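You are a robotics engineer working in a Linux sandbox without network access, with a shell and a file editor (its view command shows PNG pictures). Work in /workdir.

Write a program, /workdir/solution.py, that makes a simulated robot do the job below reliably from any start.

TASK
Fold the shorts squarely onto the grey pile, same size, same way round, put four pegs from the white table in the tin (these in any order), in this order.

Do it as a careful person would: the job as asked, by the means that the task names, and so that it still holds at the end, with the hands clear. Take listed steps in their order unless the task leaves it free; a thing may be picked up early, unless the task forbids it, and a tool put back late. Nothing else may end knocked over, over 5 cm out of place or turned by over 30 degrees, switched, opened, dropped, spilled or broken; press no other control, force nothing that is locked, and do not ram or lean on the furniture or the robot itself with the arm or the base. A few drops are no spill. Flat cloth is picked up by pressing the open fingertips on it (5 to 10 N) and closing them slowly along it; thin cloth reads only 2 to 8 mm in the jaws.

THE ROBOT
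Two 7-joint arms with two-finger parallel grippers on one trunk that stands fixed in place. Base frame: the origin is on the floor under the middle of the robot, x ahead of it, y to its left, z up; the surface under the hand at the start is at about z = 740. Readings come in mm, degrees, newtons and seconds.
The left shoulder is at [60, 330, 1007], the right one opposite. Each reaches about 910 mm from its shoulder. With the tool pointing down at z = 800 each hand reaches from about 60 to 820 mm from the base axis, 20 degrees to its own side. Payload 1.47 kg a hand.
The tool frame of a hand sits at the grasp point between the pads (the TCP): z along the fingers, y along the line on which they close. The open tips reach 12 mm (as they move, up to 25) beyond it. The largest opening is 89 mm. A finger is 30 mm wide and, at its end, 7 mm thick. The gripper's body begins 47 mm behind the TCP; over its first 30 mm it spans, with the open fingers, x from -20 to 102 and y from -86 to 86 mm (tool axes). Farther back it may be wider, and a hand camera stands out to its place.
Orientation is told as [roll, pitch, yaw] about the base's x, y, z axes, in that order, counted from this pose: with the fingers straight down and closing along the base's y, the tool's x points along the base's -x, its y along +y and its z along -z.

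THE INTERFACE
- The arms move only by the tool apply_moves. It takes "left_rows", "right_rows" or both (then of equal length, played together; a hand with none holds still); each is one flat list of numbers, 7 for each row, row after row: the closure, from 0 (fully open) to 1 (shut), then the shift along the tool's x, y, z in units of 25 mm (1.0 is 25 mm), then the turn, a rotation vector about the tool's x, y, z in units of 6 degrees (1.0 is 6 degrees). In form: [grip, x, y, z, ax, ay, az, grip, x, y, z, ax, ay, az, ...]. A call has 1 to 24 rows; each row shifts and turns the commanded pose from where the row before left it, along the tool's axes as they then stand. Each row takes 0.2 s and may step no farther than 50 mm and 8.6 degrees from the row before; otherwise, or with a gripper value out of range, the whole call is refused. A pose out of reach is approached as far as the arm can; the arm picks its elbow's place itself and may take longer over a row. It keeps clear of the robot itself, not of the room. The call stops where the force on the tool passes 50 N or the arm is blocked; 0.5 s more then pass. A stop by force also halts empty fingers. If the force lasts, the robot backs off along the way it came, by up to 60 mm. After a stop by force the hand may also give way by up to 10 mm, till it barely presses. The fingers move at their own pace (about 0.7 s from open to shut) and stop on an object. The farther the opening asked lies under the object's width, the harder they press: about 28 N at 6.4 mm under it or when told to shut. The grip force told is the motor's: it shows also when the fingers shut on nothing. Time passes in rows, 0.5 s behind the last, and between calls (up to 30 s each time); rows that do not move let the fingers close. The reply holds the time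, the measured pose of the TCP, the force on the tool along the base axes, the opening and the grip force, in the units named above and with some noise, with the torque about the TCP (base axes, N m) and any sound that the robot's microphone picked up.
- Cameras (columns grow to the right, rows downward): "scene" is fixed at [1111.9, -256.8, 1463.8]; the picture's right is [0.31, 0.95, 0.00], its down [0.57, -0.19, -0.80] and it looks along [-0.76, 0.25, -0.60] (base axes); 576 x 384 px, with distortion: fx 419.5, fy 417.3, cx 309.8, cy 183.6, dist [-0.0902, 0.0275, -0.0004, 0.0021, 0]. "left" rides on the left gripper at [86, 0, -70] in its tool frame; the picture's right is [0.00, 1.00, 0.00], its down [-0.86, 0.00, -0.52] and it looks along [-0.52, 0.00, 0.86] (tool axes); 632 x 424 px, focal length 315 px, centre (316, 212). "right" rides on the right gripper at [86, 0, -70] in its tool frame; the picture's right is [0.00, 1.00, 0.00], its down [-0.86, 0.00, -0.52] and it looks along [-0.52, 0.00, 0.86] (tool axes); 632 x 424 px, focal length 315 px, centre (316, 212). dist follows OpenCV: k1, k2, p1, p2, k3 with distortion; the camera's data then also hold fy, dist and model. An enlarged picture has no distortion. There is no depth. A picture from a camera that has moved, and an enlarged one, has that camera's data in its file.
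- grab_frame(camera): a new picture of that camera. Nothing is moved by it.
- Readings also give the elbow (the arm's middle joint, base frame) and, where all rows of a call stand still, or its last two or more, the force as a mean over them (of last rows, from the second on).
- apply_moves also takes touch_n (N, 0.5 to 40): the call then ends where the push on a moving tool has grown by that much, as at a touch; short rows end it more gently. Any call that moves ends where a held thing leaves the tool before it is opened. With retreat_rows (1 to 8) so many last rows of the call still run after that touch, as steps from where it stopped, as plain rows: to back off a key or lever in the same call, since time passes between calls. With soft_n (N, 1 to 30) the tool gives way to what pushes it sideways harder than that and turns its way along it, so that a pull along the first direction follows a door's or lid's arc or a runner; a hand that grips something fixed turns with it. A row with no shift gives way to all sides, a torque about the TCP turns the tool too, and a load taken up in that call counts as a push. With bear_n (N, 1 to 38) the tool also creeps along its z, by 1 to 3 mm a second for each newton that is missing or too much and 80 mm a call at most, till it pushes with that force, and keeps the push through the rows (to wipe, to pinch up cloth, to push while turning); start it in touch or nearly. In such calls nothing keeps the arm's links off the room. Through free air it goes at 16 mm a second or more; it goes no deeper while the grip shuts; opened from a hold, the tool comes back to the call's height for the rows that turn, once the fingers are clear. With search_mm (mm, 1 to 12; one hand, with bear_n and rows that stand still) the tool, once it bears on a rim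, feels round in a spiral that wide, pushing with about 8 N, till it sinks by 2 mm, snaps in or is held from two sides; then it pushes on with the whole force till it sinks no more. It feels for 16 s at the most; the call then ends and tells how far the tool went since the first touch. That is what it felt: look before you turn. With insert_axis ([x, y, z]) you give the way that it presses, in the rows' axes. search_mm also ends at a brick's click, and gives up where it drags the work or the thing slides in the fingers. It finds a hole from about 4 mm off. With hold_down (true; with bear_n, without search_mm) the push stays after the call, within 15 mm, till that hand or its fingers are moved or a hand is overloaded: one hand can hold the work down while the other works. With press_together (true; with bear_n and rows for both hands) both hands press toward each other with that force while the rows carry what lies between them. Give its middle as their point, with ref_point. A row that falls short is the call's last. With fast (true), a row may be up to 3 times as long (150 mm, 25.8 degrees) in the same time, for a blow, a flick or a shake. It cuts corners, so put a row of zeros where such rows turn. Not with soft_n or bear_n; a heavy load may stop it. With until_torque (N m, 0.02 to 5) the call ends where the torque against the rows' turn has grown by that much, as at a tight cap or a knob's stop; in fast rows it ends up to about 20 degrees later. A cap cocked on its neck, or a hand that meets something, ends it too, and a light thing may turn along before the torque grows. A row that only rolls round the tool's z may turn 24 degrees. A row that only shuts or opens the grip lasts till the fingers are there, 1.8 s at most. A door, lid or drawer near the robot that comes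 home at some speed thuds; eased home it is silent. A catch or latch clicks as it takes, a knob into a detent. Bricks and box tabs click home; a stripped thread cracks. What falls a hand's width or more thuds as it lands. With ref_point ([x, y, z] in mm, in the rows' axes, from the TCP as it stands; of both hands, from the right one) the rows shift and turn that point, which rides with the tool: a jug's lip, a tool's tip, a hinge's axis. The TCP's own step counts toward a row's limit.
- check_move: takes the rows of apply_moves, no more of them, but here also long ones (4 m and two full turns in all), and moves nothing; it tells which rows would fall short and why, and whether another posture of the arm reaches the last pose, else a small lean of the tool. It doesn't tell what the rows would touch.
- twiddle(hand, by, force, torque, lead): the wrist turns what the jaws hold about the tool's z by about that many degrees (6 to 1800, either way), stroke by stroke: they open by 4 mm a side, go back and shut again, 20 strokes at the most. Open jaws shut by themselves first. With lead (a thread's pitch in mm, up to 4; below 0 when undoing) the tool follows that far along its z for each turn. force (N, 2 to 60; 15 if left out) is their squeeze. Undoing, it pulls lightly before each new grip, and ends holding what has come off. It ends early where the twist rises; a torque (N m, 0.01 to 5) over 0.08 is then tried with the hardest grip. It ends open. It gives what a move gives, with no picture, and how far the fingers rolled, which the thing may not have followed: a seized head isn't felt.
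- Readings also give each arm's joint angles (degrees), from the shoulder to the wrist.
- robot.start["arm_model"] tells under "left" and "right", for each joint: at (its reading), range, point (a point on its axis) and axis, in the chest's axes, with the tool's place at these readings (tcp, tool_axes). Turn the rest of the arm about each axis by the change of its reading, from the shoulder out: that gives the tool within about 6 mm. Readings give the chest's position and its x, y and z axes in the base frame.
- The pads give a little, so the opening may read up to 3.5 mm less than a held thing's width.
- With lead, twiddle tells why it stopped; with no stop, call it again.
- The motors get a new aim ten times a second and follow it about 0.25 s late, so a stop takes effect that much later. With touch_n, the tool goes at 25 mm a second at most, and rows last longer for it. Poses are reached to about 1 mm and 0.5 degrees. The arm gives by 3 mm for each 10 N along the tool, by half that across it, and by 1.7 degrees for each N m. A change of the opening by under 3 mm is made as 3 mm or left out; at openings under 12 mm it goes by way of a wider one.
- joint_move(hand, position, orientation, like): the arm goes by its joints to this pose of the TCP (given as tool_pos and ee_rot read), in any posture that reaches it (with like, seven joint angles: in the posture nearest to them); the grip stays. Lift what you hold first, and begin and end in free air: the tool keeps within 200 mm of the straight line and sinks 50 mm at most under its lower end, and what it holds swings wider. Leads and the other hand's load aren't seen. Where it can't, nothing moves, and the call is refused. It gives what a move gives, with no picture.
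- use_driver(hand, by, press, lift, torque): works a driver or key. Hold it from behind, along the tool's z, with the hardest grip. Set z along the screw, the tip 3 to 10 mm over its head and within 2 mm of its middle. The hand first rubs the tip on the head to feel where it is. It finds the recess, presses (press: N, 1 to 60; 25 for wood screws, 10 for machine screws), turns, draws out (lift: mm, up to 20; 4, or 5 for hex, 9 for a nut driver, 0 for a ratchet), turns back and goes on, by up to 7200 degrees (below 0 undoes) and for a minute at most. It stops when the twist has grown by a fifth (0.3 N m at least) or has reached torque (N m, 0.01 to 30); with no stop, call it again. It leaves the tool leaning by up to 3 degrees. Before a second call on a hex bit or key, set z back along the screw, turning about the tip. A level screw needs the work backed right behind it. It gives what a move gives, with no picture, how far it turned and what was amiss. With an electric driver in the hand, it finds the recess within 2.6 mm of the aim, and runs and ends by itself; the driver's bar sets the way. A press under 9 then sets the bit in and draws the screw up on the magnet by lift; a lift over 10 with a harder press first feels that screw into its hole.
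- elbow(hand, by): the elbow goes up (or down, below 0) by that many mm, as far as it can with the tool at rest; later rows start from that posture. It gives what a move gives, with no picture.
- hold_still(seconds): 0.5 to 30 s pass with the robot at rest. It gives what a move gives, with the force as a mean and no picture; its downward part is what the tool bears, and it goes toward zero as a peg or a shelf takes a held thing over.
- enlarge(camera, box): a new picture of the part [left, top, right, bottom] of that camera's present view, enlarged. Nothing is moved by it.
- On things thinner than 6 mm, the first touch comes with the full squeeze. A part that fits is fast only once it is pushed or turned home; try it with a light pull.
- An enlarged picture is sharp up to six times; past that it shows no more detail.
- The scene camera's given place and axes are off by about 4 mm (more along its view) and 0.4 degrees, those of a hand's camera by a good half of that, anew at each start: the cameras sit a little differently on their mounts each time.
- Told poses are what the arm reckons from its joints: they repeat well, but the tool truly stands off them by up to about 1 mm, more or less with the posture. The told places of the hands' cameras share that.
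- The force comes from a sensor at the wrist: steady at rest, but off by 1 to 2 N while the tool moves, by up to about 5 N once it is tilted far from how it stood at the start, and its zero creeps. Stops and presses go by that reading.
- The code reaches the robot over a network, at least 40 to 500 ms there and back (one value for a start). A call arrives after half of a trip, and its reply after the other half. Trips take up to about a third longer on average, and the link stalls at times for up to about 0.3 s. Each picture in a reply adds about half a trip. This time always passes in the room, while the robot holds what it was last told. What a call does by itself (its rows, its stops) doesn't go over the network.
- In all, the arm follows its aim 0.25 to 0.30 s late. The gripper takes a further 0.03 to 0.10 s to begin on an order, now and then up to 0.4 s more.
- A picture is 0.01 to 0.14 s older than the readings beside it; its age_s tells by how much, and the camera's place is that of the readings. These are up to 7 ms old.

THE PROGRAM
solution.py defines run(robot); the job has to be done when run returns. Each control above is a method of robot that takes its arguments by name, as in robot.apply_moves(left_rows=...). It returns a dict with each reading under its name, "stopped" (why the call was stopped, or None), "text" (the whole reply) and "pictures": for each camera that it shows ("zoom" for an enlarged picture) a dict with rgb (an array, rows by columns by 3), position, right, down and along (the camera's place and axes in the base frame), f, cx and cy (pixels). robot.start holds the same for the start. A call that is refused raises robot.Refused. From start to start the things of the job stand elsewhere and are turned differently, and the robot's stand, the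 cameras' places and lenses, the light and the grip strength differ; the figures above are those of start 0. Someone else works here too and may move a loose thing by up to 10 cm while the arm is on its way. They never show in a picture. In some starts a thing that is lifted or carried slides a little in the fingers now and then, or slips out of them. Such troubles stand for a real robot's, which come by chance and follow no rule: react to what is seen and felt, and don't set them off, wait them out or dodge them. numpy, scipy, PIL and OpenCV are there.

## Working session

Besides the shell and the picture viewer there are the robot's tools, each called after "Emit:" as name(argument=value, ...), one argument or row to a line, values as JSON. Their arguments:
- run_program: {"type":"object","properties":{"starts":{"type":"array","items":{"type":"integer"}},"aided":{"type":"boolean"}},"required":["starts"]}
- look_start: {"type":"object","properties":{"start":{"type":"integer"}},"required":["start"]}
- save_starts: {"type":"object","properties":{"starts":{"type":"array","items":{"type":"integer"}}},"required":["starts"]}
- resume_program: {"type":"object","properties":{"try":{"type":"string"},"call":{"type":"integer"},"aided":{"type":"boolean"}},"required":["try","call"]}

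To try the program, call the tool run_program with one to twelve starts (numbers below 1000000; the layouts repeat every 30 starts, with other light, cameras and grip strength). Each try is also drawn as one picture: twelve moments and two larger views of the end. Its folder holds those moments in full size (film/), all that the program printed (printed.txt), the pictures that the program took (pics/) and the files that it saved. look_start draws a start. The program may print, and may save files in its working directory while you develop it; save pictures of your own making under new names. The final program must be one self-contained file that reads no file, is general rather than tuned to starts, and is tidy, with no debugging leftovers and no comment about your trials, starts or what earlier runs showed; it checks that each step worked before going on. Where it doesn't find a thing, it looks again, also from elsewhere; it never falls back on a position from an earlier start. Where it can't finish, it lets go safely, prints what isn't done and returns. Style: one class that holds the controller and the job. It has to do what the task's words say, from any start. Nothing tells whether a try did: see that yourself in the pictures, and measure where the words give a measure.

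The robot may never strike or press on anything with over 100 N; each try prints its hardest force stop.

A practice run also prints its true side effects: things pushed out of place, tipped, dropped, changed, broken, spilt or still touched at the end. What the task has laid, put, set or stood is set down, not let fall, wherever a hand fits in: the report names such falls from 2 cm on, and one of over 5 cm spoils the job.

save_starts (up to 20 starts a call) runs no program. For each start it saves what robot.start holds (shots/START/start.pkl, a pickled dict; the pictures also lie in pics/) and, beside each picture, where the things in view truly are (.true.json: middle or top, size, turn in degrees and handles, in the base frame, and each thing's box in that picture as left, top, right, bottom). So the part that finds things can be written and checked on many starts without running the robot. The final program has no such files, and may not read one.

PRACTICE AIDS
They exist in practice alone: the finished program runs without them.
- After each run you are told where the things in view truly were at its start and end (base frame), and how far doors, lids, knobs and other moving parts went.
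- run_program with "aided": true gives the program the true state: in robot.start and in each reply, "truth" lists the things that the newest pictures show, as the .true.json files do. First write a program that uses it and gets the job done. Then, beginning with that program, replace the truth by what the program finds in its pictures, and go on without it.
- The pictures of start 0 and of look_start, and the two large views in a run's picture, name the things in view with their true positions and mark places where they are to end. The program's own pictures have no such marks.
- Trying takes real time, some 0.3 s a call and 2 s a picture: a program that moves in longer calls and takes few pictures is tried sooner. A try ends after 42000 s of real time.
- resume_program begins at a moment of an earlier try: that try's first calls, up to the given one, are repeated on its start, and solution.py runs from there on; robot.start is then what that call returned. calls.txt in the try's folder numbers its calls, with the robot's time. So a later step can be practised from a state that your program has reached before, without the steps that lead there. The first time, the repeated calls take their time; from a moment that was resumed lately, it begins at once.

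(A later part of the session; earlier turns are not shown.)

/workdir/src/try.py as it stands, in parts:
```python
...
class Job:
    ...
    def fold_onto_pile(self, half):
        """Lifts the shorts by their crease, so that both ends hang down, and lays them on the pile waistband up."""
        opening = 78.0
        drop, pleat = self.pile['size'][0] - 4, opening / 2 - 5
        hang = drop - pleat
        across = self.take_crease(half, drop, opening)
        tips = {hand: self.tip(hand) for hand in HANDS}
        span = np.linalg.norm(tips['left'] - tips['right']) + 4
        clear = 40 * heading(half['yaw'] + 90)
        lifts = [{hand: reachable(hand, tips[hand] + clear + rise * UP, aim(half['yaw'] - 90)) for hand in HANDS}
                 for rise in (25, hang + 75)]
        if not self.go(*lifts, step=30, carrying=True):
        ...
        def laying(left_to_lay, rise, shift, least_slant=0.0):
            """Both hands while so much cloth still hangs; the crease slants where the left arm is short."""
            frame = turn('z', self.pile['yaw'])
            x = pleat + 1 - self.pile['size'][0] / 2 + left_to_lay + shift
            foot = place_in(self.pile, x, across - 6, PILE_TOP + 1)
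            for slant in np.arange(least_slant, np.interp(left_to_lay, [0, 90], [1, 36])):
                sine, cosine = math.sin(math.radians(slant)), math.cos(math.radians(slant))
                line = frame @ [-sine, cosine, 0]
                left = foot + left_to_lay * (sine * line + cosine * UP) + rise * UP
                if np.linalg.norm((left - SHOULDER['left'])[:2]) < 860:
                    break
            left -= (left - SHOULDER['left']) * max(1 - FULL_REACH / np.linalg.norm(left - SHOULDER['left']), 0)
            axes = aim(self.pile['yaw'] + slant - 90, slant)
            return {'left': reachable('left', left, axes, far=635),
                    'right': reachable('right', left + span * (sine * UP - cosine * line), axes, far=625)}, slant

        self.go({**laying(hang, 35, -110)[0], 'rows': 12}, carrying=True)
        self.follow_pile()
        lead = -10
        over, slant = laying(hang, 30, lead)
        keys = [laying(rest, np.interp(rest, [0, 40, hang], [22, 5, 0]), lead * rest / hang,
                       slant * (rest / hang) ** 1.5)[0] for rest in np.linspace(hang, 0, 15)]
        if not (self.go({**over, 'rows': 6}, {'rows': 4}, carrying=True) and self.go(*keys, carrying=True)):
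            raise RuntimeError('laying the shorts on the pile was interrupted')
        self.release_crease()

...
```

View /workdir/tmp/a.png

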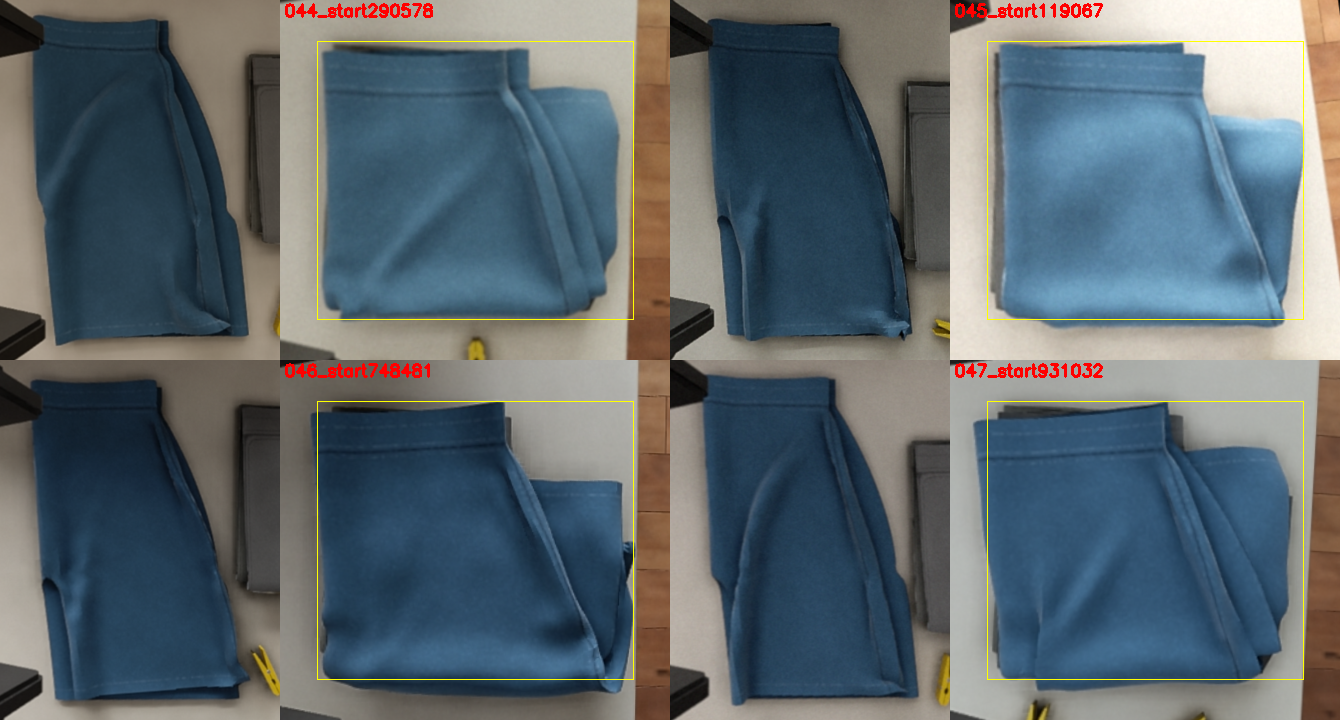

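```bash
cd /workdir && python - <<'E'
s=open('src/try.py').read()
a="        lead = -10\n"
s=s.replace(a,"        lead = 0.6 * laying(hang, 30, 0)[1] - 10\n")
open('src/try.py','w').write(s)
E
python tmp/res.py runs/035_start748481 "dict()" src/try.py; python -c "
s=''.join(l.split()[3][0] for l in open('runs/046_start748481/calls.txt')); print(s, s.index('ajjagg')+1)"
```

```text
resume at 14
jjggjjaaaaaaaaajjagggaaaaaagaaaaaaaaaag 15
```

Emit:
resume_program(
  try="035_start748481",
  call=14,
  aided=true,
)

```text
start 748481: the program ran to its end; ended at 84 s after 24 calls; force stops 0; side effects: none; picture: runs/048_start748481/film.png
truly, at the start (base frame, mm): blue shorts middle [613.0, 70.0, 742.0], its own corners (two of the hem, then the upper outer ends) [[375.0, 388.0, 745.0], [375.0, -248.0, 745.0], [855.0, -129.0, 746.0], [854.0, 265.0, 750.0]], the middle of its top edge [855.0, 70.0, 742.0], 100% lying open; peg middle [349.0, 205.0, 748.0], turned 72.0 degrees; peg tin top [670.0, 465.0, 744.0], turned 11.0 degrees; peg middle [402.0, -366.0, 748.0], turned 154.0 degrees; peg middle [446.0, 436.0, 748.0], turned 28.0 degrees; peg middle [420.0, -285.0, 748.0], turned 26.0 degrees
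truly, at the end (base frame, mm): blue shorts middle [657.0, -385.0, 782.0], its own corners (two of the hem, then the upper outer ends) [[707.0, -533.0, 773.0], [755.0, -540.0, 776.0], [810.0, -436.0, 775.0], [812.0, -430.0, 793.0]], the middle of its top edge [798.0, -243.0, 785.0], 30% lying open; peg middle [349.0, 205.0, 748.0], turned 72.0 degrees; peg tin top [670.0, 465.0, 744.0], turned 11.0 degrees; peg middle [402.0, -366.0, 748.0], turned 154.0 degrees; peg middle [446.0, 436.0, 748.0], turned 28.0 degrees; peg middle [420.0, -285.0, 748.0], turned 26.0 degrees; folded grey shorts middle [678.0, -402.0, 764.0], turned -89.0 degrees; folded grey shorts middle [683.0, -396.0, 748.0], turned -92.0 degrees; tin middle [670.0, 465.0, 762.0], turned 11.0 degrees
[ 14. -11.   2.   4.]
end top 803.0 [[707, -533, 773], [755, -540, 776], [810, -436, 775], [812, -430, 793]] [798.0, -243.0, 785.0] [88.8, 88.8]
```

Emit:
resume_program(
  try="046_start748481",
  call=15,
  aided=true,
)

```text
start 748481: the program ran to its end; ended at 84 s after 24 calls; force stops 0; side effects: none; picture: runs/049_start748481/film.png
truly, at the start (base frame, mm): blue shorts middle [613.0, 70.0, 742.0], its own corners (two of the hem, then the upper outer ends) [[375.0, 388.0, 745.0], [375.0, -248.0, 745.0], [855.0, -129.0, 746.0], [854.0, 265.0, 750.0]], the middle of its top edge [855.0, 70.0, 742.0], 100% lying open; peg middle [349.0, 205.0, 748.0], turned 72.0 degrees; peg tin top [670.0, 465.0, 744.0], turned 11.0 degrees; peg middle [402.0, -366.0, 748.0], turned 154.0 degrees; peg middle [446.0, 436.0, 748.0], turned 28.0 degrees; peg middle [420.0, -285.0, 748.0], turned 26.0 degrees
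truly, at the end (base frame, mm): blue shorts middle [655.0, -391.0, 782.0], its own corners (two of the hem, then the upper outer ends) [[687.0, -560.0, 771.0], [756.0, -550.0, 770.0], [810.0, -443.0, 776.0], [813.0, -426.0, 797.0]], the middle of its top edge [801.0, -245.0, 783.0], 32% lying open; peg middle [349.0, 205.0, 748.0], turned 72.0 degrees; peg tin top [670.0, 465.0, 744.0], turned 11.0 degrees; peg middle [402.0, -366.0, 748.0], turned 154.0 degrees; peg middle [446.0, 436.0, 748.0], turned 28.0 degrees; peg middle [420.0, -285.0, 748.0], turned 26.0 degrees; folded grey shorts middle [678.0, -402.0, 764.0], turned -89.0 degrees; folded grey shorts middle [683.0, -396.0, 748.0], turned -92.0 degrees; tin middle [670.0, 465.0, 762.0], turned 11.0 degrees
[10.  0.  4.  1.]
end top 805.0 [[687, -560, 771], [756, -550, 770], [810, -443, 776], [813, -426, 797]] [801.0, -245.0, 783.0] [88.8, 88.8]
```

```bash
cd /workdir && cp src/sol.py solution.py && python tmp/w.py 036 046 048 049; grep -v '  T ' runs/049_*/log.txt | grep -E 'fold_onto_pile t|find_pile' | cut -c1-200 | sed 's/q=\[[^]]*\]//g'
```

```text
036_start748481 n,r,f,l [17. -5. -9. -3.] size [ 7. -8.] top 804.0 [[24, -136], [67, -145], [109, -34], [130, -40]] [122. 151.]
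046_start748481 n,r,f,l [18. -1. -1.  6.] size [17.  5.] top 803.0 [[-2, -163], [58, -151], [126, -28], [137, -27]] [126. 162.]
048_start748481 n,r,f,l [ 14. -17.  -5.   1.] size [  8. -16.] top 803.0 [[27, -131], [75, -139], [131, -36], [133, -30]] [123. 157.]
049_start748481 n,r,f,l [14. -3. -3. -0.] size [10. -4.] top 805.0 [[6, -158], [75, -149], [131, -43], [135, -26]] [126. 155.]
   = find_pile {'centre': [673.0, -401.5], 'yaw': 1.9, 'size': [272.0, 310.0]}
[10] fold_onto_pile t=60.5  | l [594,77,1044] f=[0,0,-1] gap=10.4  | r [594,-134,1043] f=[1,1,-2] gap=8.4 
[11] fold_onto_pile t=63.5  | l [687,-247,1032] f=[1,-4,-1] gap=7.6  | r [717,-452,1060] f=[-1,5,-1] gap=8.4 
   = find_pile {'centre': [680.0, -407.5], 'yaw': 0.5, 'size': [272.0, 310.0]}
[13] fold_onto_pile t=66.4  | l [754,-170,1001] f=[1,-2,1] gap=7.2  | r [846,-334,1100] f=[0,1,-3] gap=8.0 
[14] fold_onto_pile t=70.0  | l [568,-272,792] f=[1,-4,0] gap=7.2  | r [577,-497,796] f=[0,4,0] gap=8.0 
```

View /workdir/tmp/a.png

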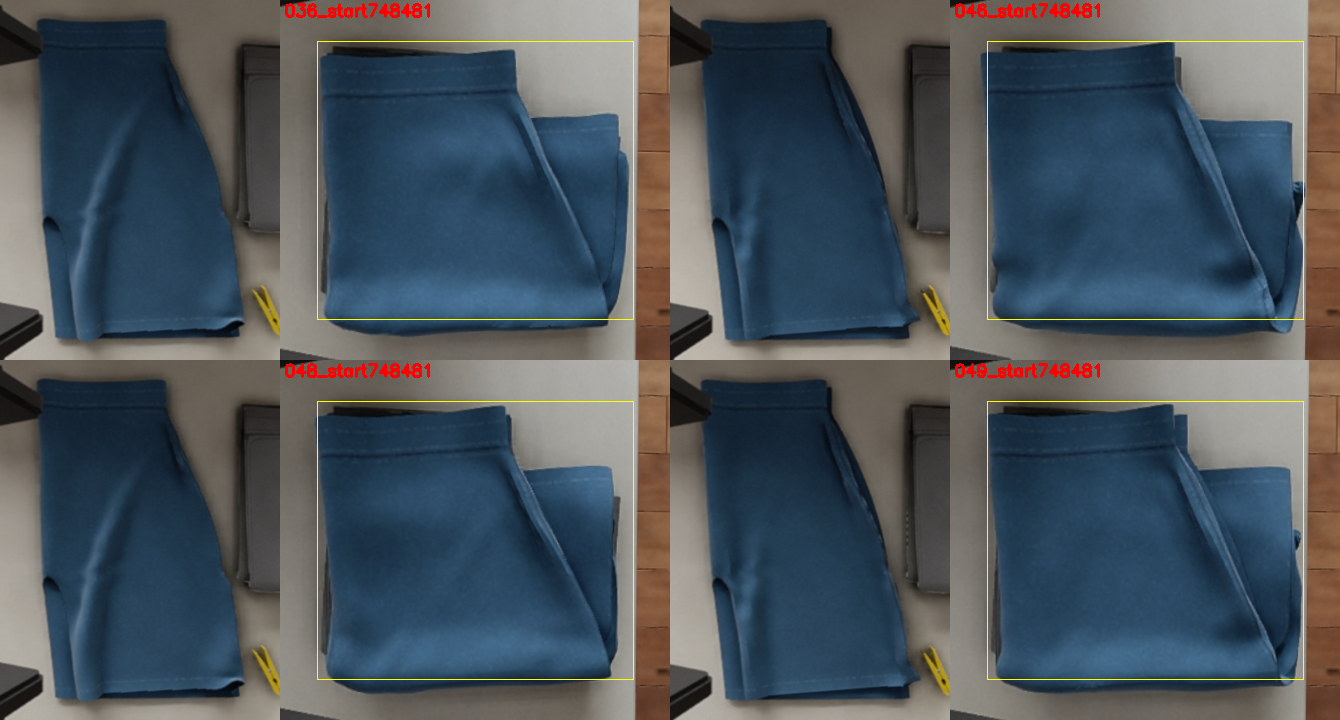

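```bash
cd /workdir && cat tmp/u2.py | head -30; python tmp/u2.py 027; python tmp/u2.py 035
```

```text
import sys,glob,json,cv2,numpy as np
sys.path.insert(0,'/workdir/src'); sys.path.insert(0,'/workdir/tmp')
from sol import *
from ends import E
class R: start={'left_finger_gap':89,'right_finger_gap':89}
j=Job(R)
def load(f):
    p=json.load(open(f[:-3]+'json')); p['rgb']=cv2.imread(f)[...,::-1].copy(); return p
ims=[]
for d in sorted(sum((glob.glob(f'runs/{a}_*') for a in sys.argv[1:]),[])):
    st=int(d.split('start')[1]); (x,y,a),pts=E[st]; c,yaw=np.array([x,y],float),a+90
    fs=sorted(glob.glob(d+'/pics/*.png'))[3:]; cams=''.join(f.split('_')[-1][0] for f in fs); k=cams.index('lrrr')
    j.state={'right_finger_gap':89}; A=j.find_pile(j.sort_pixels(load(fs[k+1]),'right'),c+[10,0],0,130)
    j.state={'right_finger_gap':9}; B=j.find_pile(j.sort_pixels(load(fs[k+2]),'right'),A['centre'],A['yaw'],110); B['centre']=place_in(B,-2,6,0)[:2]
    print(st,[(to_frame(P['centre'],c,yaw).round().tolist(),round(float(P['yaw']-yaw),1)) for P in (A,B)])
    if st in(931032,378802): ims.append(np.hstack([load(f)['rgb'] for f in fs[k+1:k+4]]))
cv2.imwrite('tmp/a.png',np.vstack(ims)[...,::-1])
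123750 [([-1.0, 4.0], 0.0), ([2.0, 2.0], -1.0)]
250773 [([-9.0, -9.0], 6.0), ([5.0, 2.0], -1.6)]
378802 [([0.0, 2.0], 0.2), ([2.0, -0.0], -0.1)]
691776 [([1.0, -0.0], -0.4), ([2.0, -2.0], -1.0)]
699188 [([1.0, 1.0], 1.0), ([2.0, -2.0], -0.3)]
727625 [([-4.0, -4.0], 3.9), ([5.0, -4.0], -0.4)]
834467 [([0.0, 1.0], -0.1), ([4.0, 4.0], -0.5)]
873013 [([5.0, 0.0], -0.4), ([4.0, -1.0], -0.1)]
931032 [([-2.0, -1.0], 0.2), ([-0.0, -1.0], -0.2)]
954190 [([-1.0, 1.0], 0.3), ([2.0, -1.0], -0.9)]
119067 [([-9.0, -5.0], 4.6), ([-1.0, 0.0], -0.4)]
15978 [([3.0, -1.0], -0.7), ([4.0, -3.0], -1.3)]
182047 [([-2.0, -3.0], 0.2), ([-3.0, -5.0], 0.1)]
232109 [([-2.0, 0.0], -0.3), ([-1.0, 1.0], 0.0)]
254306 [([-11.0, -9.0], 5.6), ([3.0, -1.0], -0.3)]
290578 [([-1.0, 2.0], 0.0), ([-0.0, 1.0], 0.0)]
625414 [([2.0, 1.0], 0.7), ([3.0, 1.0], -0.6)]
649059 [([4.0, 3.0], -0.1), ([2.0, 2.0], -0.1)]
748481 [([-4.0, 1.0], -0.9), ([-0.0, 1.0], -0.6)]
974534 [([0.0, 2.0], -0.4), ([-2.0, 0.0], -0.5)]Traceback (most recent call last):
  File "/workdir/tmp/u2.py", line 17, in <module>
    cv2.imwrite('tmp/a.png',np.vstack(ims)[...,::-1])
                            ~~~~~~~~~^^^^^
    return _nx.concatenate(arrs, 0, dtype=dtype, casting=casting)
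           ~~~~~~~~~~~~~~~^^^^^^^^^^^^^^^^^^^^^^^^^^^^^^^^^^^^^^^
ValueError: need at least one array to concatenate
```

```bash
cd /workdir && python - <<'E'
s=open('src/try.py').read()
for a,b in (("self.pile['size'][0] - 4, opening","self.pile['size'][0] - 6, opening"),("x = pleat + 1 - self.pile","x = pleat + 3 - self.pile"),
 ("        lead = 0.6 * laying(hang, 30, 0)[1] - 10\n","        lead = 0.6 * laying(hang, 30, 0)[1] - 10      # cloth hanging from a slanted crease touches down short\n")):
    assert s.count(a)==1; s=s.replace(a,b)
open('src/sol.py','w').write(s)
E
cp src/sol.py solution.py && cp src/sol.py src/sol_v10.py && python -m py_compile solution.py && diff src/sol_v9.py solution.py
```

```text
547a548
>         A thick pleat in the left hand shortens the flap, so that hand then stops sooner.
583,586c584,591
<         path, upright = ([{hand: flap(hand, *step, mirrored) for hand in HANDS} for step in steps]
<                          for mirrored in (1, 0))
<         if not self.go(*path[1:], carrying=True):
<             reached = np.argmin([np.linalg.norm(key['left'][0] - self.tcp('left')) for key in path])
---
> 
>         def path(mirrored=1):
>             return [{hand: flap(hand, *step, mirrored) for hand in HANDS} for step in steps]
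> 
>         lifted = self.go(*path()[1:-14], carrying=True)
>         short['left'] += np.interp(self.gap('left'), [2.5, 3.2], [0, 18])
>         if not (lifted and self.go(*path()[-14:], carrying=True)):
>             reached = np.argmin([np.linalg.norm(key['left'][0] - self.tcp('left')) for key in path()])
588c593
<                 self.go(*path[reached::-1])
---
>                 self.go(*path()[reached::-1])
590c595
<             self.go(*upright[reached:])
---
>             self.go(*path(mirrored=0)[reached:])
658c663
<         drop, pleat = self.pile['size'][0] - 4, opening / 2 - 5
---
>         drop, pleat = self.pile['size'][0] - 6, opening / 2 - 5
672c677
<             x = pleat + 1 - self.pile['size'][0] / 2 + left_to_lay + shift
---
>             x = pleat + 3 - self.pile['size'][0] / 2 + left_to_lay + shift
687c692
<         lead = -10
---
>         lead = 0.6 * laying(hang, 30, 0)[1] - 10      # cloth hanging from a slanted crease touches down short
```

Emit:
run_program(
  starts=[142610,178013,841575,828061,5301,867122,962689,723655,200176,594084],
)

```text
start 142610: the program ran to its end; ended at 290 s after 171 calls; force stops 0; side effects: none; picture: runs/050_start142610/film.png
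truly, at the start (base frame, mm): blue shorts middle [463.0, 120.0, 742.0], its own corners (two of the hem, then the upper outer ends) [[225.0, 438.0, 745.0], [225.0, -198.0, 745.0], [705.0, -78.0, 746.0], [704.0, 315.0, 750.0]], the middle of its top edge [705.0, 120.0, 742.0], 100% lying open; peg middle [283.0, -221.0, 748.0], turned -6.0 degrees; peg tin top [460.0, 477.0, 744.0], turned -90.0 degrees; peg middle [230.0, -339.0, 748.0], turned 68.0 degrees; peg middle [296.0, 515.0, 748.0], turned 141.0 degrees; peg middle [200.0, 317.0, 748.0], turned 75.0 degrees; folded grey shorts middle [492.0, -350.0, 764.0], turned -87.0 degrees; tin middle [460.0, 477.0, 763.0], turned -90.0 degrees; folded grey shorts middle [497.0, -344.0, 748.0], turned -90.0 degrees
truly, at the end (base frame, mm): blue shorts middle [478.0, -337.0, 782.0], its own corners (two of the hem, then the upper outer ends) [[505.0, -467.0, 774.0], [579.0, -497.0, 760.0], [638.0, -378.0, 776.0], [619.0, -376.0, 802.0]], the middle of its top edge [613.0, -188.0, 787.0], 32% lying open; peg middle [487.0, 507.0, 768.0], turned 90.0 degrees; peg tin top [466.0, 506.0, 744.0], turned -90.0 degrees; peg middle [467.0, 523.0, 752.0], turned -179.0 degrees; peg middle [467.0, 485.0, 752.0], turned 179.0 degrees; peg middle [449.0, 506.0, 768.0], turned 90.0 degrees; tin middle [466.0, 506.0, 762.0], turned -90.0 degrees; folded grey shorts middle [492.0, -350.0, 764.0], turned -87.0 degrees; folded grey shorts middle [497.0, -344.0, 748.0], turned -90.0 degrees
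truly, parts that move: kitchen scale tare button slides from 0 (shut) to 2 (open) mm: -0 at the start, -0 to -0 on the way, -0 at the end

start 178013: the program ran to its end; ended at 326 s after 161 calls; force stops 0; side effects: none; picture: runs/050_start178013/film.png
truly, at the start (base frame, mm): blue shorts middle [513.0, -30.0, 742.0], its own corners (two of the hem, then the upper outer ends) [[275.0, 288.0, 744.0], [276.0, -348.0, 744.0], [755.0, -229.0, 745.0], [754.0, 166.0, 750.0]], the middle of its top edge [755.0, -30.0, 742.0], 100% lying open; peg middle [313.0, -373.0, 748.0], turned -11.0 degrees; peg tin top [510.0, 327.0, 744.0], turned -90.0 degrees; peg middle [670.0, 290.0, 748.0], turned -60.0 degrees; peg middle [256.0, 232.0, 748.0], turned 89.0 degrees; peg middle [330.0, -449.0, 748.0], turned -158.0 degrees; tin middle [510.0, 327.0, 763.0], turned -90.0 degrees; folded grey shorts middle [537.0, -493.0, 765.0], turned -88.0 degrees; folded grey shorts middle [542.0, -486.0, 749.0], turned -90.0 degrees
truly, at the end (base frame, mm): blue shorts middle [527.0, -476.0, 781.0], its own corners (two of the hem, then the upper outer ends) [[591.0, -634.0, 773.0], [625.0, -638.0, 764.0], [681.0, -538.0, 774.0], [674.0, -516.0, 794.0]], the middle of its top edge [669.0, -339.0, 778.0], 31% lying open; peg middle [515.0, 336.0, 752.0], turned 0.0 degrees; peg tin top [513.0, 357.0, 744.0], turned -90.0 degrees; peg middle [493.0, 358.0, 768.0], turned 90.0 degrees; peg middle [532.0, 355.0, 768.0], turned -90.0 degrees; peg middle [512.0, 374.0, 752.0], turned 0.0 degrees; tin middle [513.0, 357.0, 762.0], turned -90.0 degrees; folded grey shorts middle [537.0, -493.0, 764.0], turned -88.0 degrees; folded grey shorts middle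 [542.0, -486.0, 748.0], turned -90.0 degrees
truly, parts that move: kitchen scale tare button slides from 0 (shut) to 2 (open) mm: -0 at the start, -0 to -0 on the way, -0 at the end

start 841575: the program ran to its end; ended at 269 s after 145 calls; force stops 0; side effects: none; picture: runs/050_start841575/film.png
truly, at the start (base frame, mm): blue shorts middle [513.0, 120.0, 742.0], its own corners (two of the hem, then the upper outer ends) [[276.0, 438.0, 744.0], [276.0, -198.0, 744.0], [755.0, -79.0, 745.0], [754.0, 315.0, 750.0]], the middle of its top edge [755.0, 120.0, 742.0], 100% lying open; peg middle [321.0, -248.0, 748.0], turned 4.0 degrees; peg tin top [510.0, 477.0, 744.0], turned -90.0 degrees; peg middle [342.0, 531.0, 748.0], turned -149.0 degrees; peg middle [244.0, 526.0, 748.0], turned 80.0 degrees; peg middle [315.0, -364.0, 748.0], turned -125.0 degrees; tin middle [510.0, 477.0, 763.0], turned -90.0 degrees; folded grey shorts middle [533.0, -350.0, 765.0], turned -91.0 degrees; folded grey shorts middle [538.0, -344.0, 749.0], turned -94.0 degrees
truly, at the end (base frame, mm): blue shorts middle [521.0, -323.0, 781.0], its own corners (two of the hem, then the upper outer ends) [[566.0, -485.0, 773.0], [605.0, -508.0, 757.0], [679.0, -382.0, 776.0], [665.0, -350.0, 800.0]], the middle of its top edge [661.0, -184.0, 771.0], 33% lying open; peg middle [522.0, 512.0, 768.0], turned -90.0 degrees; peg tin top [505.0, 510.0, 744.0], turned -90.0 degrees; peg middle [503.0, 531.0, 752.0], turned 0.0 degrees; peg middle [504.0, 493.0, 752.0], turned 180.0 degrees; peg middle [484.0, 511.0, 768.0], turned 90.0 degrees; tin middle [505.0, 510.0, 762.0], turned -90.0 degrees; folded grey shorts middle [533.0, -350.0, 764.0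], turned -91.0 degrees; folded grey shorts middle [538.0, -344.0, 748.0], turned -94.0 degrees

start 828061: the program ran to its end; ended at 222 s after 126 calls; force stops 0; side effects: none; picture: runs/050_start828061/film.png
truly, at the start (base frame, mm): blue shorts middle [563.0, 70.0, 742.0], its own corners (two of the hem, then the upper outer ends) [[325.0, 388.0, 745.0], [325.0, -248.0, 745.0], [805.0, -129.0, 746.0], [804.0, 265.0, 750.0]], the middle of its top edge [805.0, 70.0, 742.0], 100% lying open; peg middle [354.0, -291.0, 748.0], turned -14.0 degrees; peg tin top [504.0, 473.0, 744.0], turned -175.0 degrees; peg middle [758.0, 353.0, 748.0], turned -11.0 degrees; peg middle [337.0, 481.0, 748.0], turned 114.0 degrees; peg middle [362.0, -378.0, 748.0], turned -154.0 degrees; tin middle [504.0, 473.0, 762.0], turned -175.0 degrees
truly, at the end (base frame, mm): blue shorts middle [564.0, -386.0, 782.0], its own corners (two of the hem, then the upper outer ends) [[620.0, -526.0, 773.0], [662.0, -550.0, 758.0], [719.0, -449.0, 773.0], [712.0, -427.0, 800.0]], the middle of its top edge [713.0, -250.0, 778.0], 32% lying open; peg middle [521.0, 477.0, 768.0], turned -85.0 degrees; peg tin top [504.0, 473.0, 744.0], turned -175.0 degrees; peg middle [502.0, 493.0, 752.0], turned 6.0 degrees; peg middle [507.0, 455.0, 752.0], turned 6.0 degrees; peg middle [482.0, 473.0, 768.0], turned 96.0 degrees; tin middle [504.0, 473.0, 762.0], turned -175.0 degrees; folded grey shorts middle [576.0, -398.0, 764.0], turned -87.0 degrees; folded grey shorts middle [581.0, -391.0, 748.0], turned -89.0 degrees

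start 5301: the program ran to its end; ended at 253 s after 138 calls; force stops 0; side effects: none; picture: runs/050_start5301/film.png
truly, at the start (base frame, mm): blue shorts middle [563.0, 120.0, 742.0], its own corners (two of the hem, then the upper outer ends) [[325.0, 438.0, 745.0], [325.0, -198.0, 745.0], [805.0, -79.0, 746.0], [804.0, 315.0, 750.0]], the middle of its top edge [805.0, 120.0, 742.0], 100% lying open; peg middle [341.0, 475.0, 748.0], turned -171.0 degrees; peg tin top [560.0, 477.0, 744.0], turned -90.0 degrees; peg middle [343.0, -335.0, 748.0], turned 162.0 degrees; peg middle [448.0, 535.0, 748.0], turned 72.0 degrees; peg middle [374.0, -242.0, 748.0], turned -11.0 degrees; tin middle [560.0, 477.0, 763.0], turned -90.0 degrees
truly, at the end (base frame, mm): blue shorts middle [577.0, -342.0, 782.0], its own corners (two of the hem, then the upper outer ends) [[616.0, -487.0, 773.0], [676.0, -509.0, 752.0], [731.0, -387.0, 776.0], [714.0, -380.0, 804.0]], the middle of its top edge [711.0, -194.0, 781.0], 32% lying open; peg middle [577.0, 507.0, 768.0], turned -90.0 degrees; peg tin top [559.0, 508.0, 744.0], turned -90.0 degrees; peg middle [559.0, 528.0, 752.0], turned -180.0 degrees; peg middle [558.0, 490.0, 752.0], turned 0.0 degrees; peg middle [538.0, 510.0, 768.0], turned 90.0 degrees; tin middle [559.0, 508.0, 762.0], turned -90.0 degrees; folded grey shorts middle [588.0, -355.0, 764.0], turned -87.0 degrees; folded grey shorts middle [593.0, -349.0, 748.0], turned -90.0 degrees

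start 867122: the program ran to its end; ended at 210 s after 119 calls; force stops 0; side effects: none; picture: runs/050_start867122/film.png
truly, at the start (base frame, mm): blue shorts middle [513.0, 70.0, 742.0], its own corners (two of the hem, then the upper outer ends) [[275.0, 388.0, 745.0], [275.0, -248.0, 746.0], [755.0, -129.0, 746.0], [754.0, 265.0, 750.0]], the middle of its top edge [755.0, 70.0, 742.0], 100% lying open; peg middle [294.0, 421.0, 748.0], turned 174.0 degrees; peg tin top [583.0, 462.0, 744.0], turned -173.0 degrees; peg middle [314.0, -371.0, 748.0], turned -177.0 degrees; peg middle [302.0, -287.0, 748.0], turned -1.0 degrees; peg middle [454.0, 421.0, 748.0], turned 144.0 degrees; tin middle [583.0, 462.0, 762.0], turned -173.0 degrees
truly, at the end (base frame, mm): blue shorts middle [520.0, -380.0, 782.0], its own corners (two of the hem, then the upper outer ends) [[533.0, -532.0, 774.0], [589.0, -553.0, 762.0], [671.0, -434.0, 776.0], [651.0, -443.0, 802.0]], the middle of its top edge [670.0, -252.0, 790.0], 31% lying open; peg middle [602.0, 461.0, 768.0], turned -83.0 degrees; peg tin top [583.0, 462.0, 744.0], turned -173.0 degrees; peg middle [579.0, 480.0, 752.0], turned -173.0 degrees; peg middle [583.0, 441.0, 752.0], turned -173.0 degrees; peg middle [564.0, 458.0, 768.0], turned 97.0 degrees; tin middle [583.0, 462.0, 762.0], turned -173.0 degrees; folded grey shorts middle [530.0, -384.0, 764.0], turned -96.0 degrees; folded grey shorts middle [536.0, -378.0, 748.0], turned -99.0 degrees
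truly, parts that move: kitchen scale tare button slides from 0 (shut) to 2 (open) mm: -0 at the start, -0 to -0 on the way, -0 at the end

start 962689: the program ran to its end; ended at 274 s after 157 calls; force stops 0; side effects: none; picture: runs/050_start962689/film.png
truly, at the start (base frame, mm): blue shorts middle [563.0, 20.0, 742.0], its own corners (two of the hem, then the upper outer ends) [[326.0, 338.0, 744.0], [325.0, -298.0, 745.0], [805.0, -179.0, 746.0], [804.0, 215.0, 750.0]], the middle of its top edge [805.0, 20.0, 742.0], 100% lying open; peg middle [378.0, 407.0, 748.0], turned -92.0 degrees; peg tin top [560.0, 377.0, 744.0], turned -90.0 degrees; peg middle [438.0, 407.0, 748.0], turned 89.0 degrees; peg middle [376.0, -333.0, 748.0], turned -16.0 degrees; peg middle [358.0, -417.0, 748.0], turned 150.0 degrees; tin middle [560.0, 377.0, 763.0], turned -90.0 degrees
truly, at the end (base frame, mm): blue shorts middle [587.0, -444.0, 781.0], its own corners (two of the hem, then the upper outer ends) [[629.0, -596.0, 779.0], [682.0, -604.0, 751.0], [740.0, -504.0, 770.0], [740.0, -471.0, 802.0]], the middle of its top edge [728.0, -304.0, 777.0], 32% lying open; peg middle [542.0, 403.0, 768.0], turned -91.0 degrees; peg tin top [562.0, 403.0, 744.0], turned -90.0 degrees; peg middle [580.0, 404.0, 768.0], turned 90.0 degrees; peg middle [563.0, 423.0, 752.0], turned 180.0 degrees; peg middle [563.0, 385.0, 752.0], turned 0.0 degrees; tin middle [562.0, 403.0, 762.0], turned -90.0 degrees; folded grey shorts middle [594.0, -449.0, 764.0], turned -86.0 degrees; folded grey shorts middle [599.0, -443.0, 748.0], turned -89.0 degrees

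start 723655: the program ran to its end; ended at 273 s after 150 calls; force stops 0; side effects: none; picture: runs/050_start723655/film.png
truly, at the start (base frame, mm): blue shorts middle [613.0, -130.0, 742.0], its own corners (two of the hem, then the upper outer ends) [[375.0, 188.0, 745.0], [375.0, -447.0, 745.0], [855.0, -328.0, 746.0], [854.0, 65.0, 750.0]], the middle of its top edge [855.0, -130.0, 742.0], 100% lying open; peg middle [487.0, 227.0, 748.0], turned 67.0 degrees; peg tin top [610.0, 227.0, 744.0], turned -90.0 degrees; peg middle [391.0, -579.0, 748.0], turned -165.0 degrees; peg middle [399.0, 251.0, 748.0], turned -19.0 degrees; peg middle [414.0, -508.0, 748.0], turned 10.0 degrees; tin middle [610.0, 227.0, 763.0], turned -90.0 degrees; folded grey shorts middle [623.0, -601.0, 764.0], turned -88.0 degrees; folded grey shorts middle [629.0, -595.0, 748.0], turned -90.0 degrees
truly, at the end (base frame, mm): blue shorts middle [607.0, -565.0, 781.0], its own corners (two of the hem, then the upper outer ends) [[661.0, -738.0, 773.0], [710.0, -723.0, 767.0], [771.0, -602.0, 774.0], [754.0, -592.0, 798.0]], the middle of its top edge [730.0, -412.0, 769.0], 32% lying open; peg middle [592.0, 253.0, 768.0], turned -91.0 degrees; peg tin top [613.0, 254.0, 744.0], turned -90.0 degrees; peg middle [630.0, 253.0, 768.0], turned 90.0 degrees; peg middle [612.0, 271.0, 752.0], turned 0.0 degrees; peg middle [613.0, 234.0, 752.0], turned 0.0 degrees; tin middle [613.0, 254.0, 762.0], turned -90.0 degrees; folded grey shorts middle [623.0, -601.0, 764.0], turned -88.0 degrees; folded grey shorts middle [629.0, -595.0, 748.0], turned -90.0 degrees
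Not done neatly: an edge of the shorts lies 27 mm from that of the pile.

start 200176: the program ran to its end; ended at 242 s after 140 calls; force stops 0; side effects: none; picture: runs/050_start200176/film.png
truly, at the start (base frame, mm): blue shorts middle [613.0, 20.0, 742.0], its own corners (two of the hem, then the upper outer ends) [[375.0, 338.0, 745.0], [375.0, -297.0, 745.0], [855.0, -178.0, 746.0], [854.0, 215.0, 750.0]], the middle of its top edge [855.0, 20.0, 742.0], 100% lying open; peg middle [368.0, 390.0, 748.0], turned 48.0 degrees; peg tin top [612.0, 418.0, 744.0], turned -85.0 degrees; peg middle [387.0, -317.0, 748.0], turned -5.0 degrees; peg middle [467.0, -353.0, 748.0], turned -74.0 degrees; peg middle [463.0, 357.0, 748.0], turned -13.0 degrees; tin middle [612.0, 418.0, 762.0], turned -85.0 degrees
truly, at the end (base frame, mm): blue shorts middle [629.0, -435.0, 782.0], its own corners (two of the hem, then the upper outer ends) [[690.0, -578.0, 773.0], [730.0, -590.0, 757.0], [779.0, -489.0, 777.0], [770.0, -478.0, 796.0]], the middle of its top edge [765.0, -293.0, 778.0], 31% lying open; peg middle [593.0, 417.0, 768.0], turned 95.0 degrees; peg tin top [612.0, 418.0, 744.0], turned -85.0 degrees; peg middle [630.0, 422.0, 768.0], turned -85.0 degrees; peg middle [611.0, 439.0, 752.0], turned 4.0 degrees; peg middle [615.0, 402.0, 752.0], turned 5.0 degrees; tin middle [612.0, 418.0, 762.0], turned -85.0 degrees; folded grey shorts middle [645.0, -452.0, 764.0], turned -90.0 degrees; folded grey shorts middle [650.0, -446.0, 748.0], turned -93.0 degrees

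start 594084: the program ran to its end; ended at 192 s after 107 calls; force stops 0; side effects: none; picture: runs/050_start594084/film.png
truly, at the start (base frame, mm): blue shorts middle [463.0, 170.0, 742.0], its own corners (two of the hem, then the upper outer ends) [[225.0, 488.0, 743.0], [226.0, -148.0, 744.0], [705.0, -29.0, 745.0], [704.0, 366.0, 749.0]], the middle of its top edge [705.0, 170.0, 742.0], 100% lying open; peg middle [440.0, 560.0, 748.0], turned -97.0 degrees; peg tin top [563.0, 568.0, 744.0], turned -79.0 degrees; peg middle [258.0, -230.0, 748.0], turned -165.0 degrees; peg middle [363.0, 558.0, 748.0], turned -157.0 degrees; peg middle [207.0, -150.0, 748.0], turned -93.0 degrees; tin middle [563.0, 568.0, 762.0], turned -79.0 degrees; folded grey shorts middle [466.0, -295.0, 765.0], turned -89.0 degrees; folded grey shorts middle [472.0, -289.0, 748.0], turned -91.0 degrees
truly, at the end (base frame, mm): blue shorts middle [467.0, -278.0, 782.0], its own corners (two of the hem, then the upper outer ends) [[467.0, -407.0, 773.0], [532.0, -456.0, 757.0], [621.0, -339.0, 777.0], [608.0, -326.0, 801.0]], the middle of its top edge [623.0, -144.0, 781.0], 32% lying open; peg middle [559.0, 587.0, 752.0], turned -169.0 degrees; peg tin top [563.0, 568.0, 744.0], turned -79.0 degrees; peg middle [567.0, 550.0, 752.0], turned -169.0 degrees; peg middle [543.0, 562.0, 768.0], turned 103.0 degrees; peg middle [579.0, 571.0, 768.0], turned -78.0 degrees; tin middle [563.0, 568.0, 762.0], turned -79.0 degrees; folded grey shorts middle [482.0, -285.0, 764.0], turned -96.0 degrees; folded grey shorts middle [488.0, -280.0, 748.0], turned -99.0 degrees
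truly, parts that move: kitchen scale tare button slides from 0 (shut) to 2 (open) mm: -0 at the start, -0 to -0 on the way, -0 at the end; kettle switch turns from 0 (shut) to 14 (open) degrees: -0 at the start, -0 to -0 on the way, -0 at the end
```

```bash
cd /workdir && cmp src/sol.py solution.py && python - <<'E'
s=open('tmp/ends.py').read()
if '142610' not in s:
    s=s.rstrip().rstrip('}')+'''142610:((492,-350,-87),[(505,-467),(579,-497),(638,-378),(619,-376),(613,-188)]),
178013:((537,-493,-88),[(591,-634),(625,-638),(681,-538),(674,-516),(669,-339)]),
841575:((533,-350,-91),[(566,-485),(605,-508),(679,-382),(665,-350),(661,-184)]),
828061:((576,-398,-87),[(620,-526),(662,-550),(719,-449),(712,-427),(713,-250)]),
5301:((588,-355,-87),[(616,-487),(676,-509),(731,-387),(714,-380),(711,-194)]),
867122:((530,-384,-96),[(533,-532),(589,-553),(671,-434),(651,-443),(670,-252)]),
962689:((594,-449,-86),[(629,-596),(682,-604),(740,-504),(740,-471),(728,-304)]),
723655:((623,-601,-88),[(661,-738),(710,-723),(771,-602),(754,-592),(730,-412)]),
200176:((645,-452,-90),[(690,-578),(730,-590),(779,-489),(770,-478),(765,-293)]),
594084:((482,-285,-96),[(467,-407),(532,-456),(621,-339),(608,-326),(623,-144)]),
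}
'''
    open('tmp/ends.py','w').write(s)
E
python tmp/u.py 050
```

```text
142610  L20 outline n,r,f,l [ 2 -3  1 -5] size [ 3. -8.] true corners r,f,l [-7  5 -3] [[7, -118], [79, -151], [144, -36], [125, -33], [129, 155]]
178013  L23 outline n,r,f,l [-3 -7  1 -5] size [ -1. -12.] true corners r,f,l [-11   3  -9] [[49, -143], [83, -148], [142, -50], [136, -28], [137, 149]]
200176  L16 outline n,r,f,l [  7 -12  -8   2] size [ -1. -10.] true corners r,f,l [-20  -5   0] [[45, -126], [85, -138], [134, -37], [125, -26], [120, 159]]
5301    L21 outline n,r,f,l [ 0  1 -2 -2] size [-2. -1.] true corners r,f,l [ 0  2 -4] [[21, -133], [80, -158], [141, -39], [125, -32], [131, 154]]
594084  L24 outline n,r,f,l [ 7  2 -2  0] size [6. 2.] true corners r,f,l [ 6  5 -4] [[-2, -123], [68, -165], [144, -39], [130, -28], [125, 155]]
723655  L25 outline n,r,f,l [  0 -20   7  25] size [7. 5.] true corners r,f,l [-20   9  27] [[33, -138], [83, -125], [148, -6], [131, 4], [114, 185]]
828061  L1  outline n,r,f,l [ -1  -1   8 -12] size [  7. -12.] true corners r,f,l [ -2   6 -18] [[37, -130], [78, -156], [140, -58], [134, -36], [145, 141]]
841575  L15 outline n,r,f,l [ 3 -4  3 18] size [ 6. 14.] true corners r,f,l [-2  8 10] [[35, -134], [75, -157], [147, -29], [132, 2], [125, 168]]
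867122  L2  outline n,r,f,l [ -2   8   3 -12] size [ 1. -4.] true corners r,f,l [  3   6 -13] [[18, -147], [76, -162], [145, -35], [127, -46], [125, 146]]
962689  L19 outline n,r,f,l [ -3   7  12 -10] size [ 9. -3.] true corners r,f,l [  2   5 -23] [[25, -149], [77, -161], [142, -65], [144, -32], [144, 135]]
```

View /workdir/tmp/a.png

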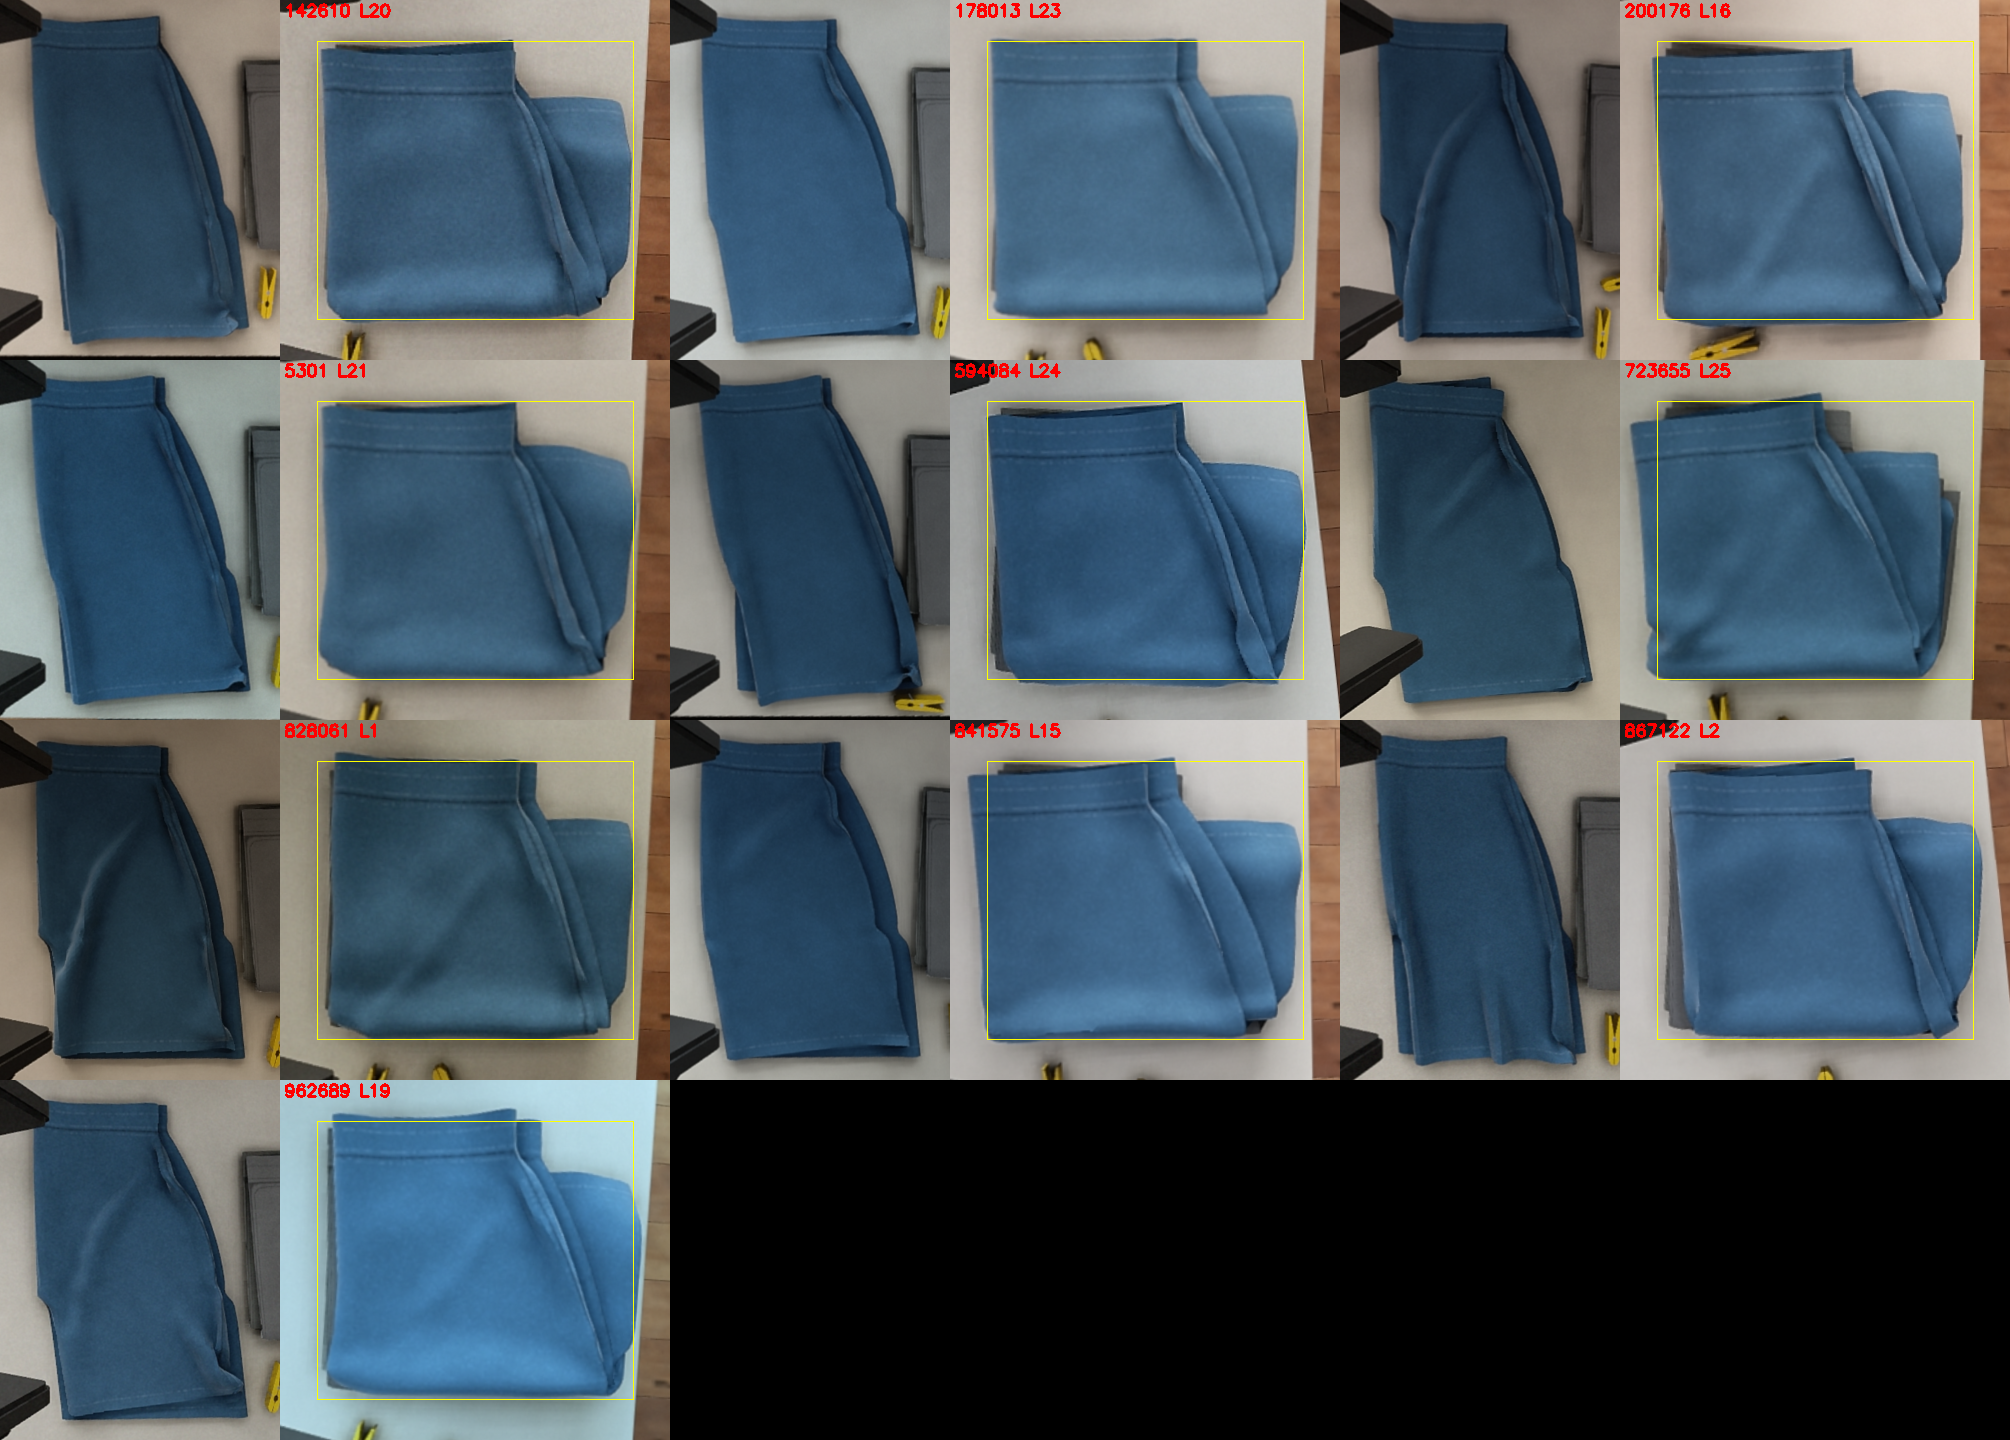

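```bash
cd /workdir && python tmp/res.py runs/050_start723655 "dict(split=1)" | tee tmp/idx; python tmp/w.py 026 2>&1 | cut -c1-170
```

```text
resume at 34
026_start115 n,r,f,l [  5. -13.   0.   9.] size [ 5. -4.] top 810.0 [[43, -94], [54, -126], [144, -41], [127, -1]] [130. 159.]
026_start145 n,r,f,l [ 19. -17.   4.  12.] size [23. -5.] top 810.0 [[-17, -125], [62, -104], [148, -32], [122, -9]] [131. 166.]
026_start25 n,r,f,l [14. -8. -1. 20.] size [12. 12.] top 803.0 [[21, -136], [49, -153], [142, -19], [128, 1]] [120. 177.]
026_start55 n,r,f,l [ 11. -20.  -1.  18.] size [10. -2.] top 802.0 [[33, -114], [67, -138], [142, -24], [129, -1]] [120. 170.]
026_start85 n,r,f,l [  2. -32. -12.  18.] size [-10. -14.] top 811.0 [[32, -88], [80, -100], [126, -19], [118, -8]] [114. 178.]
```

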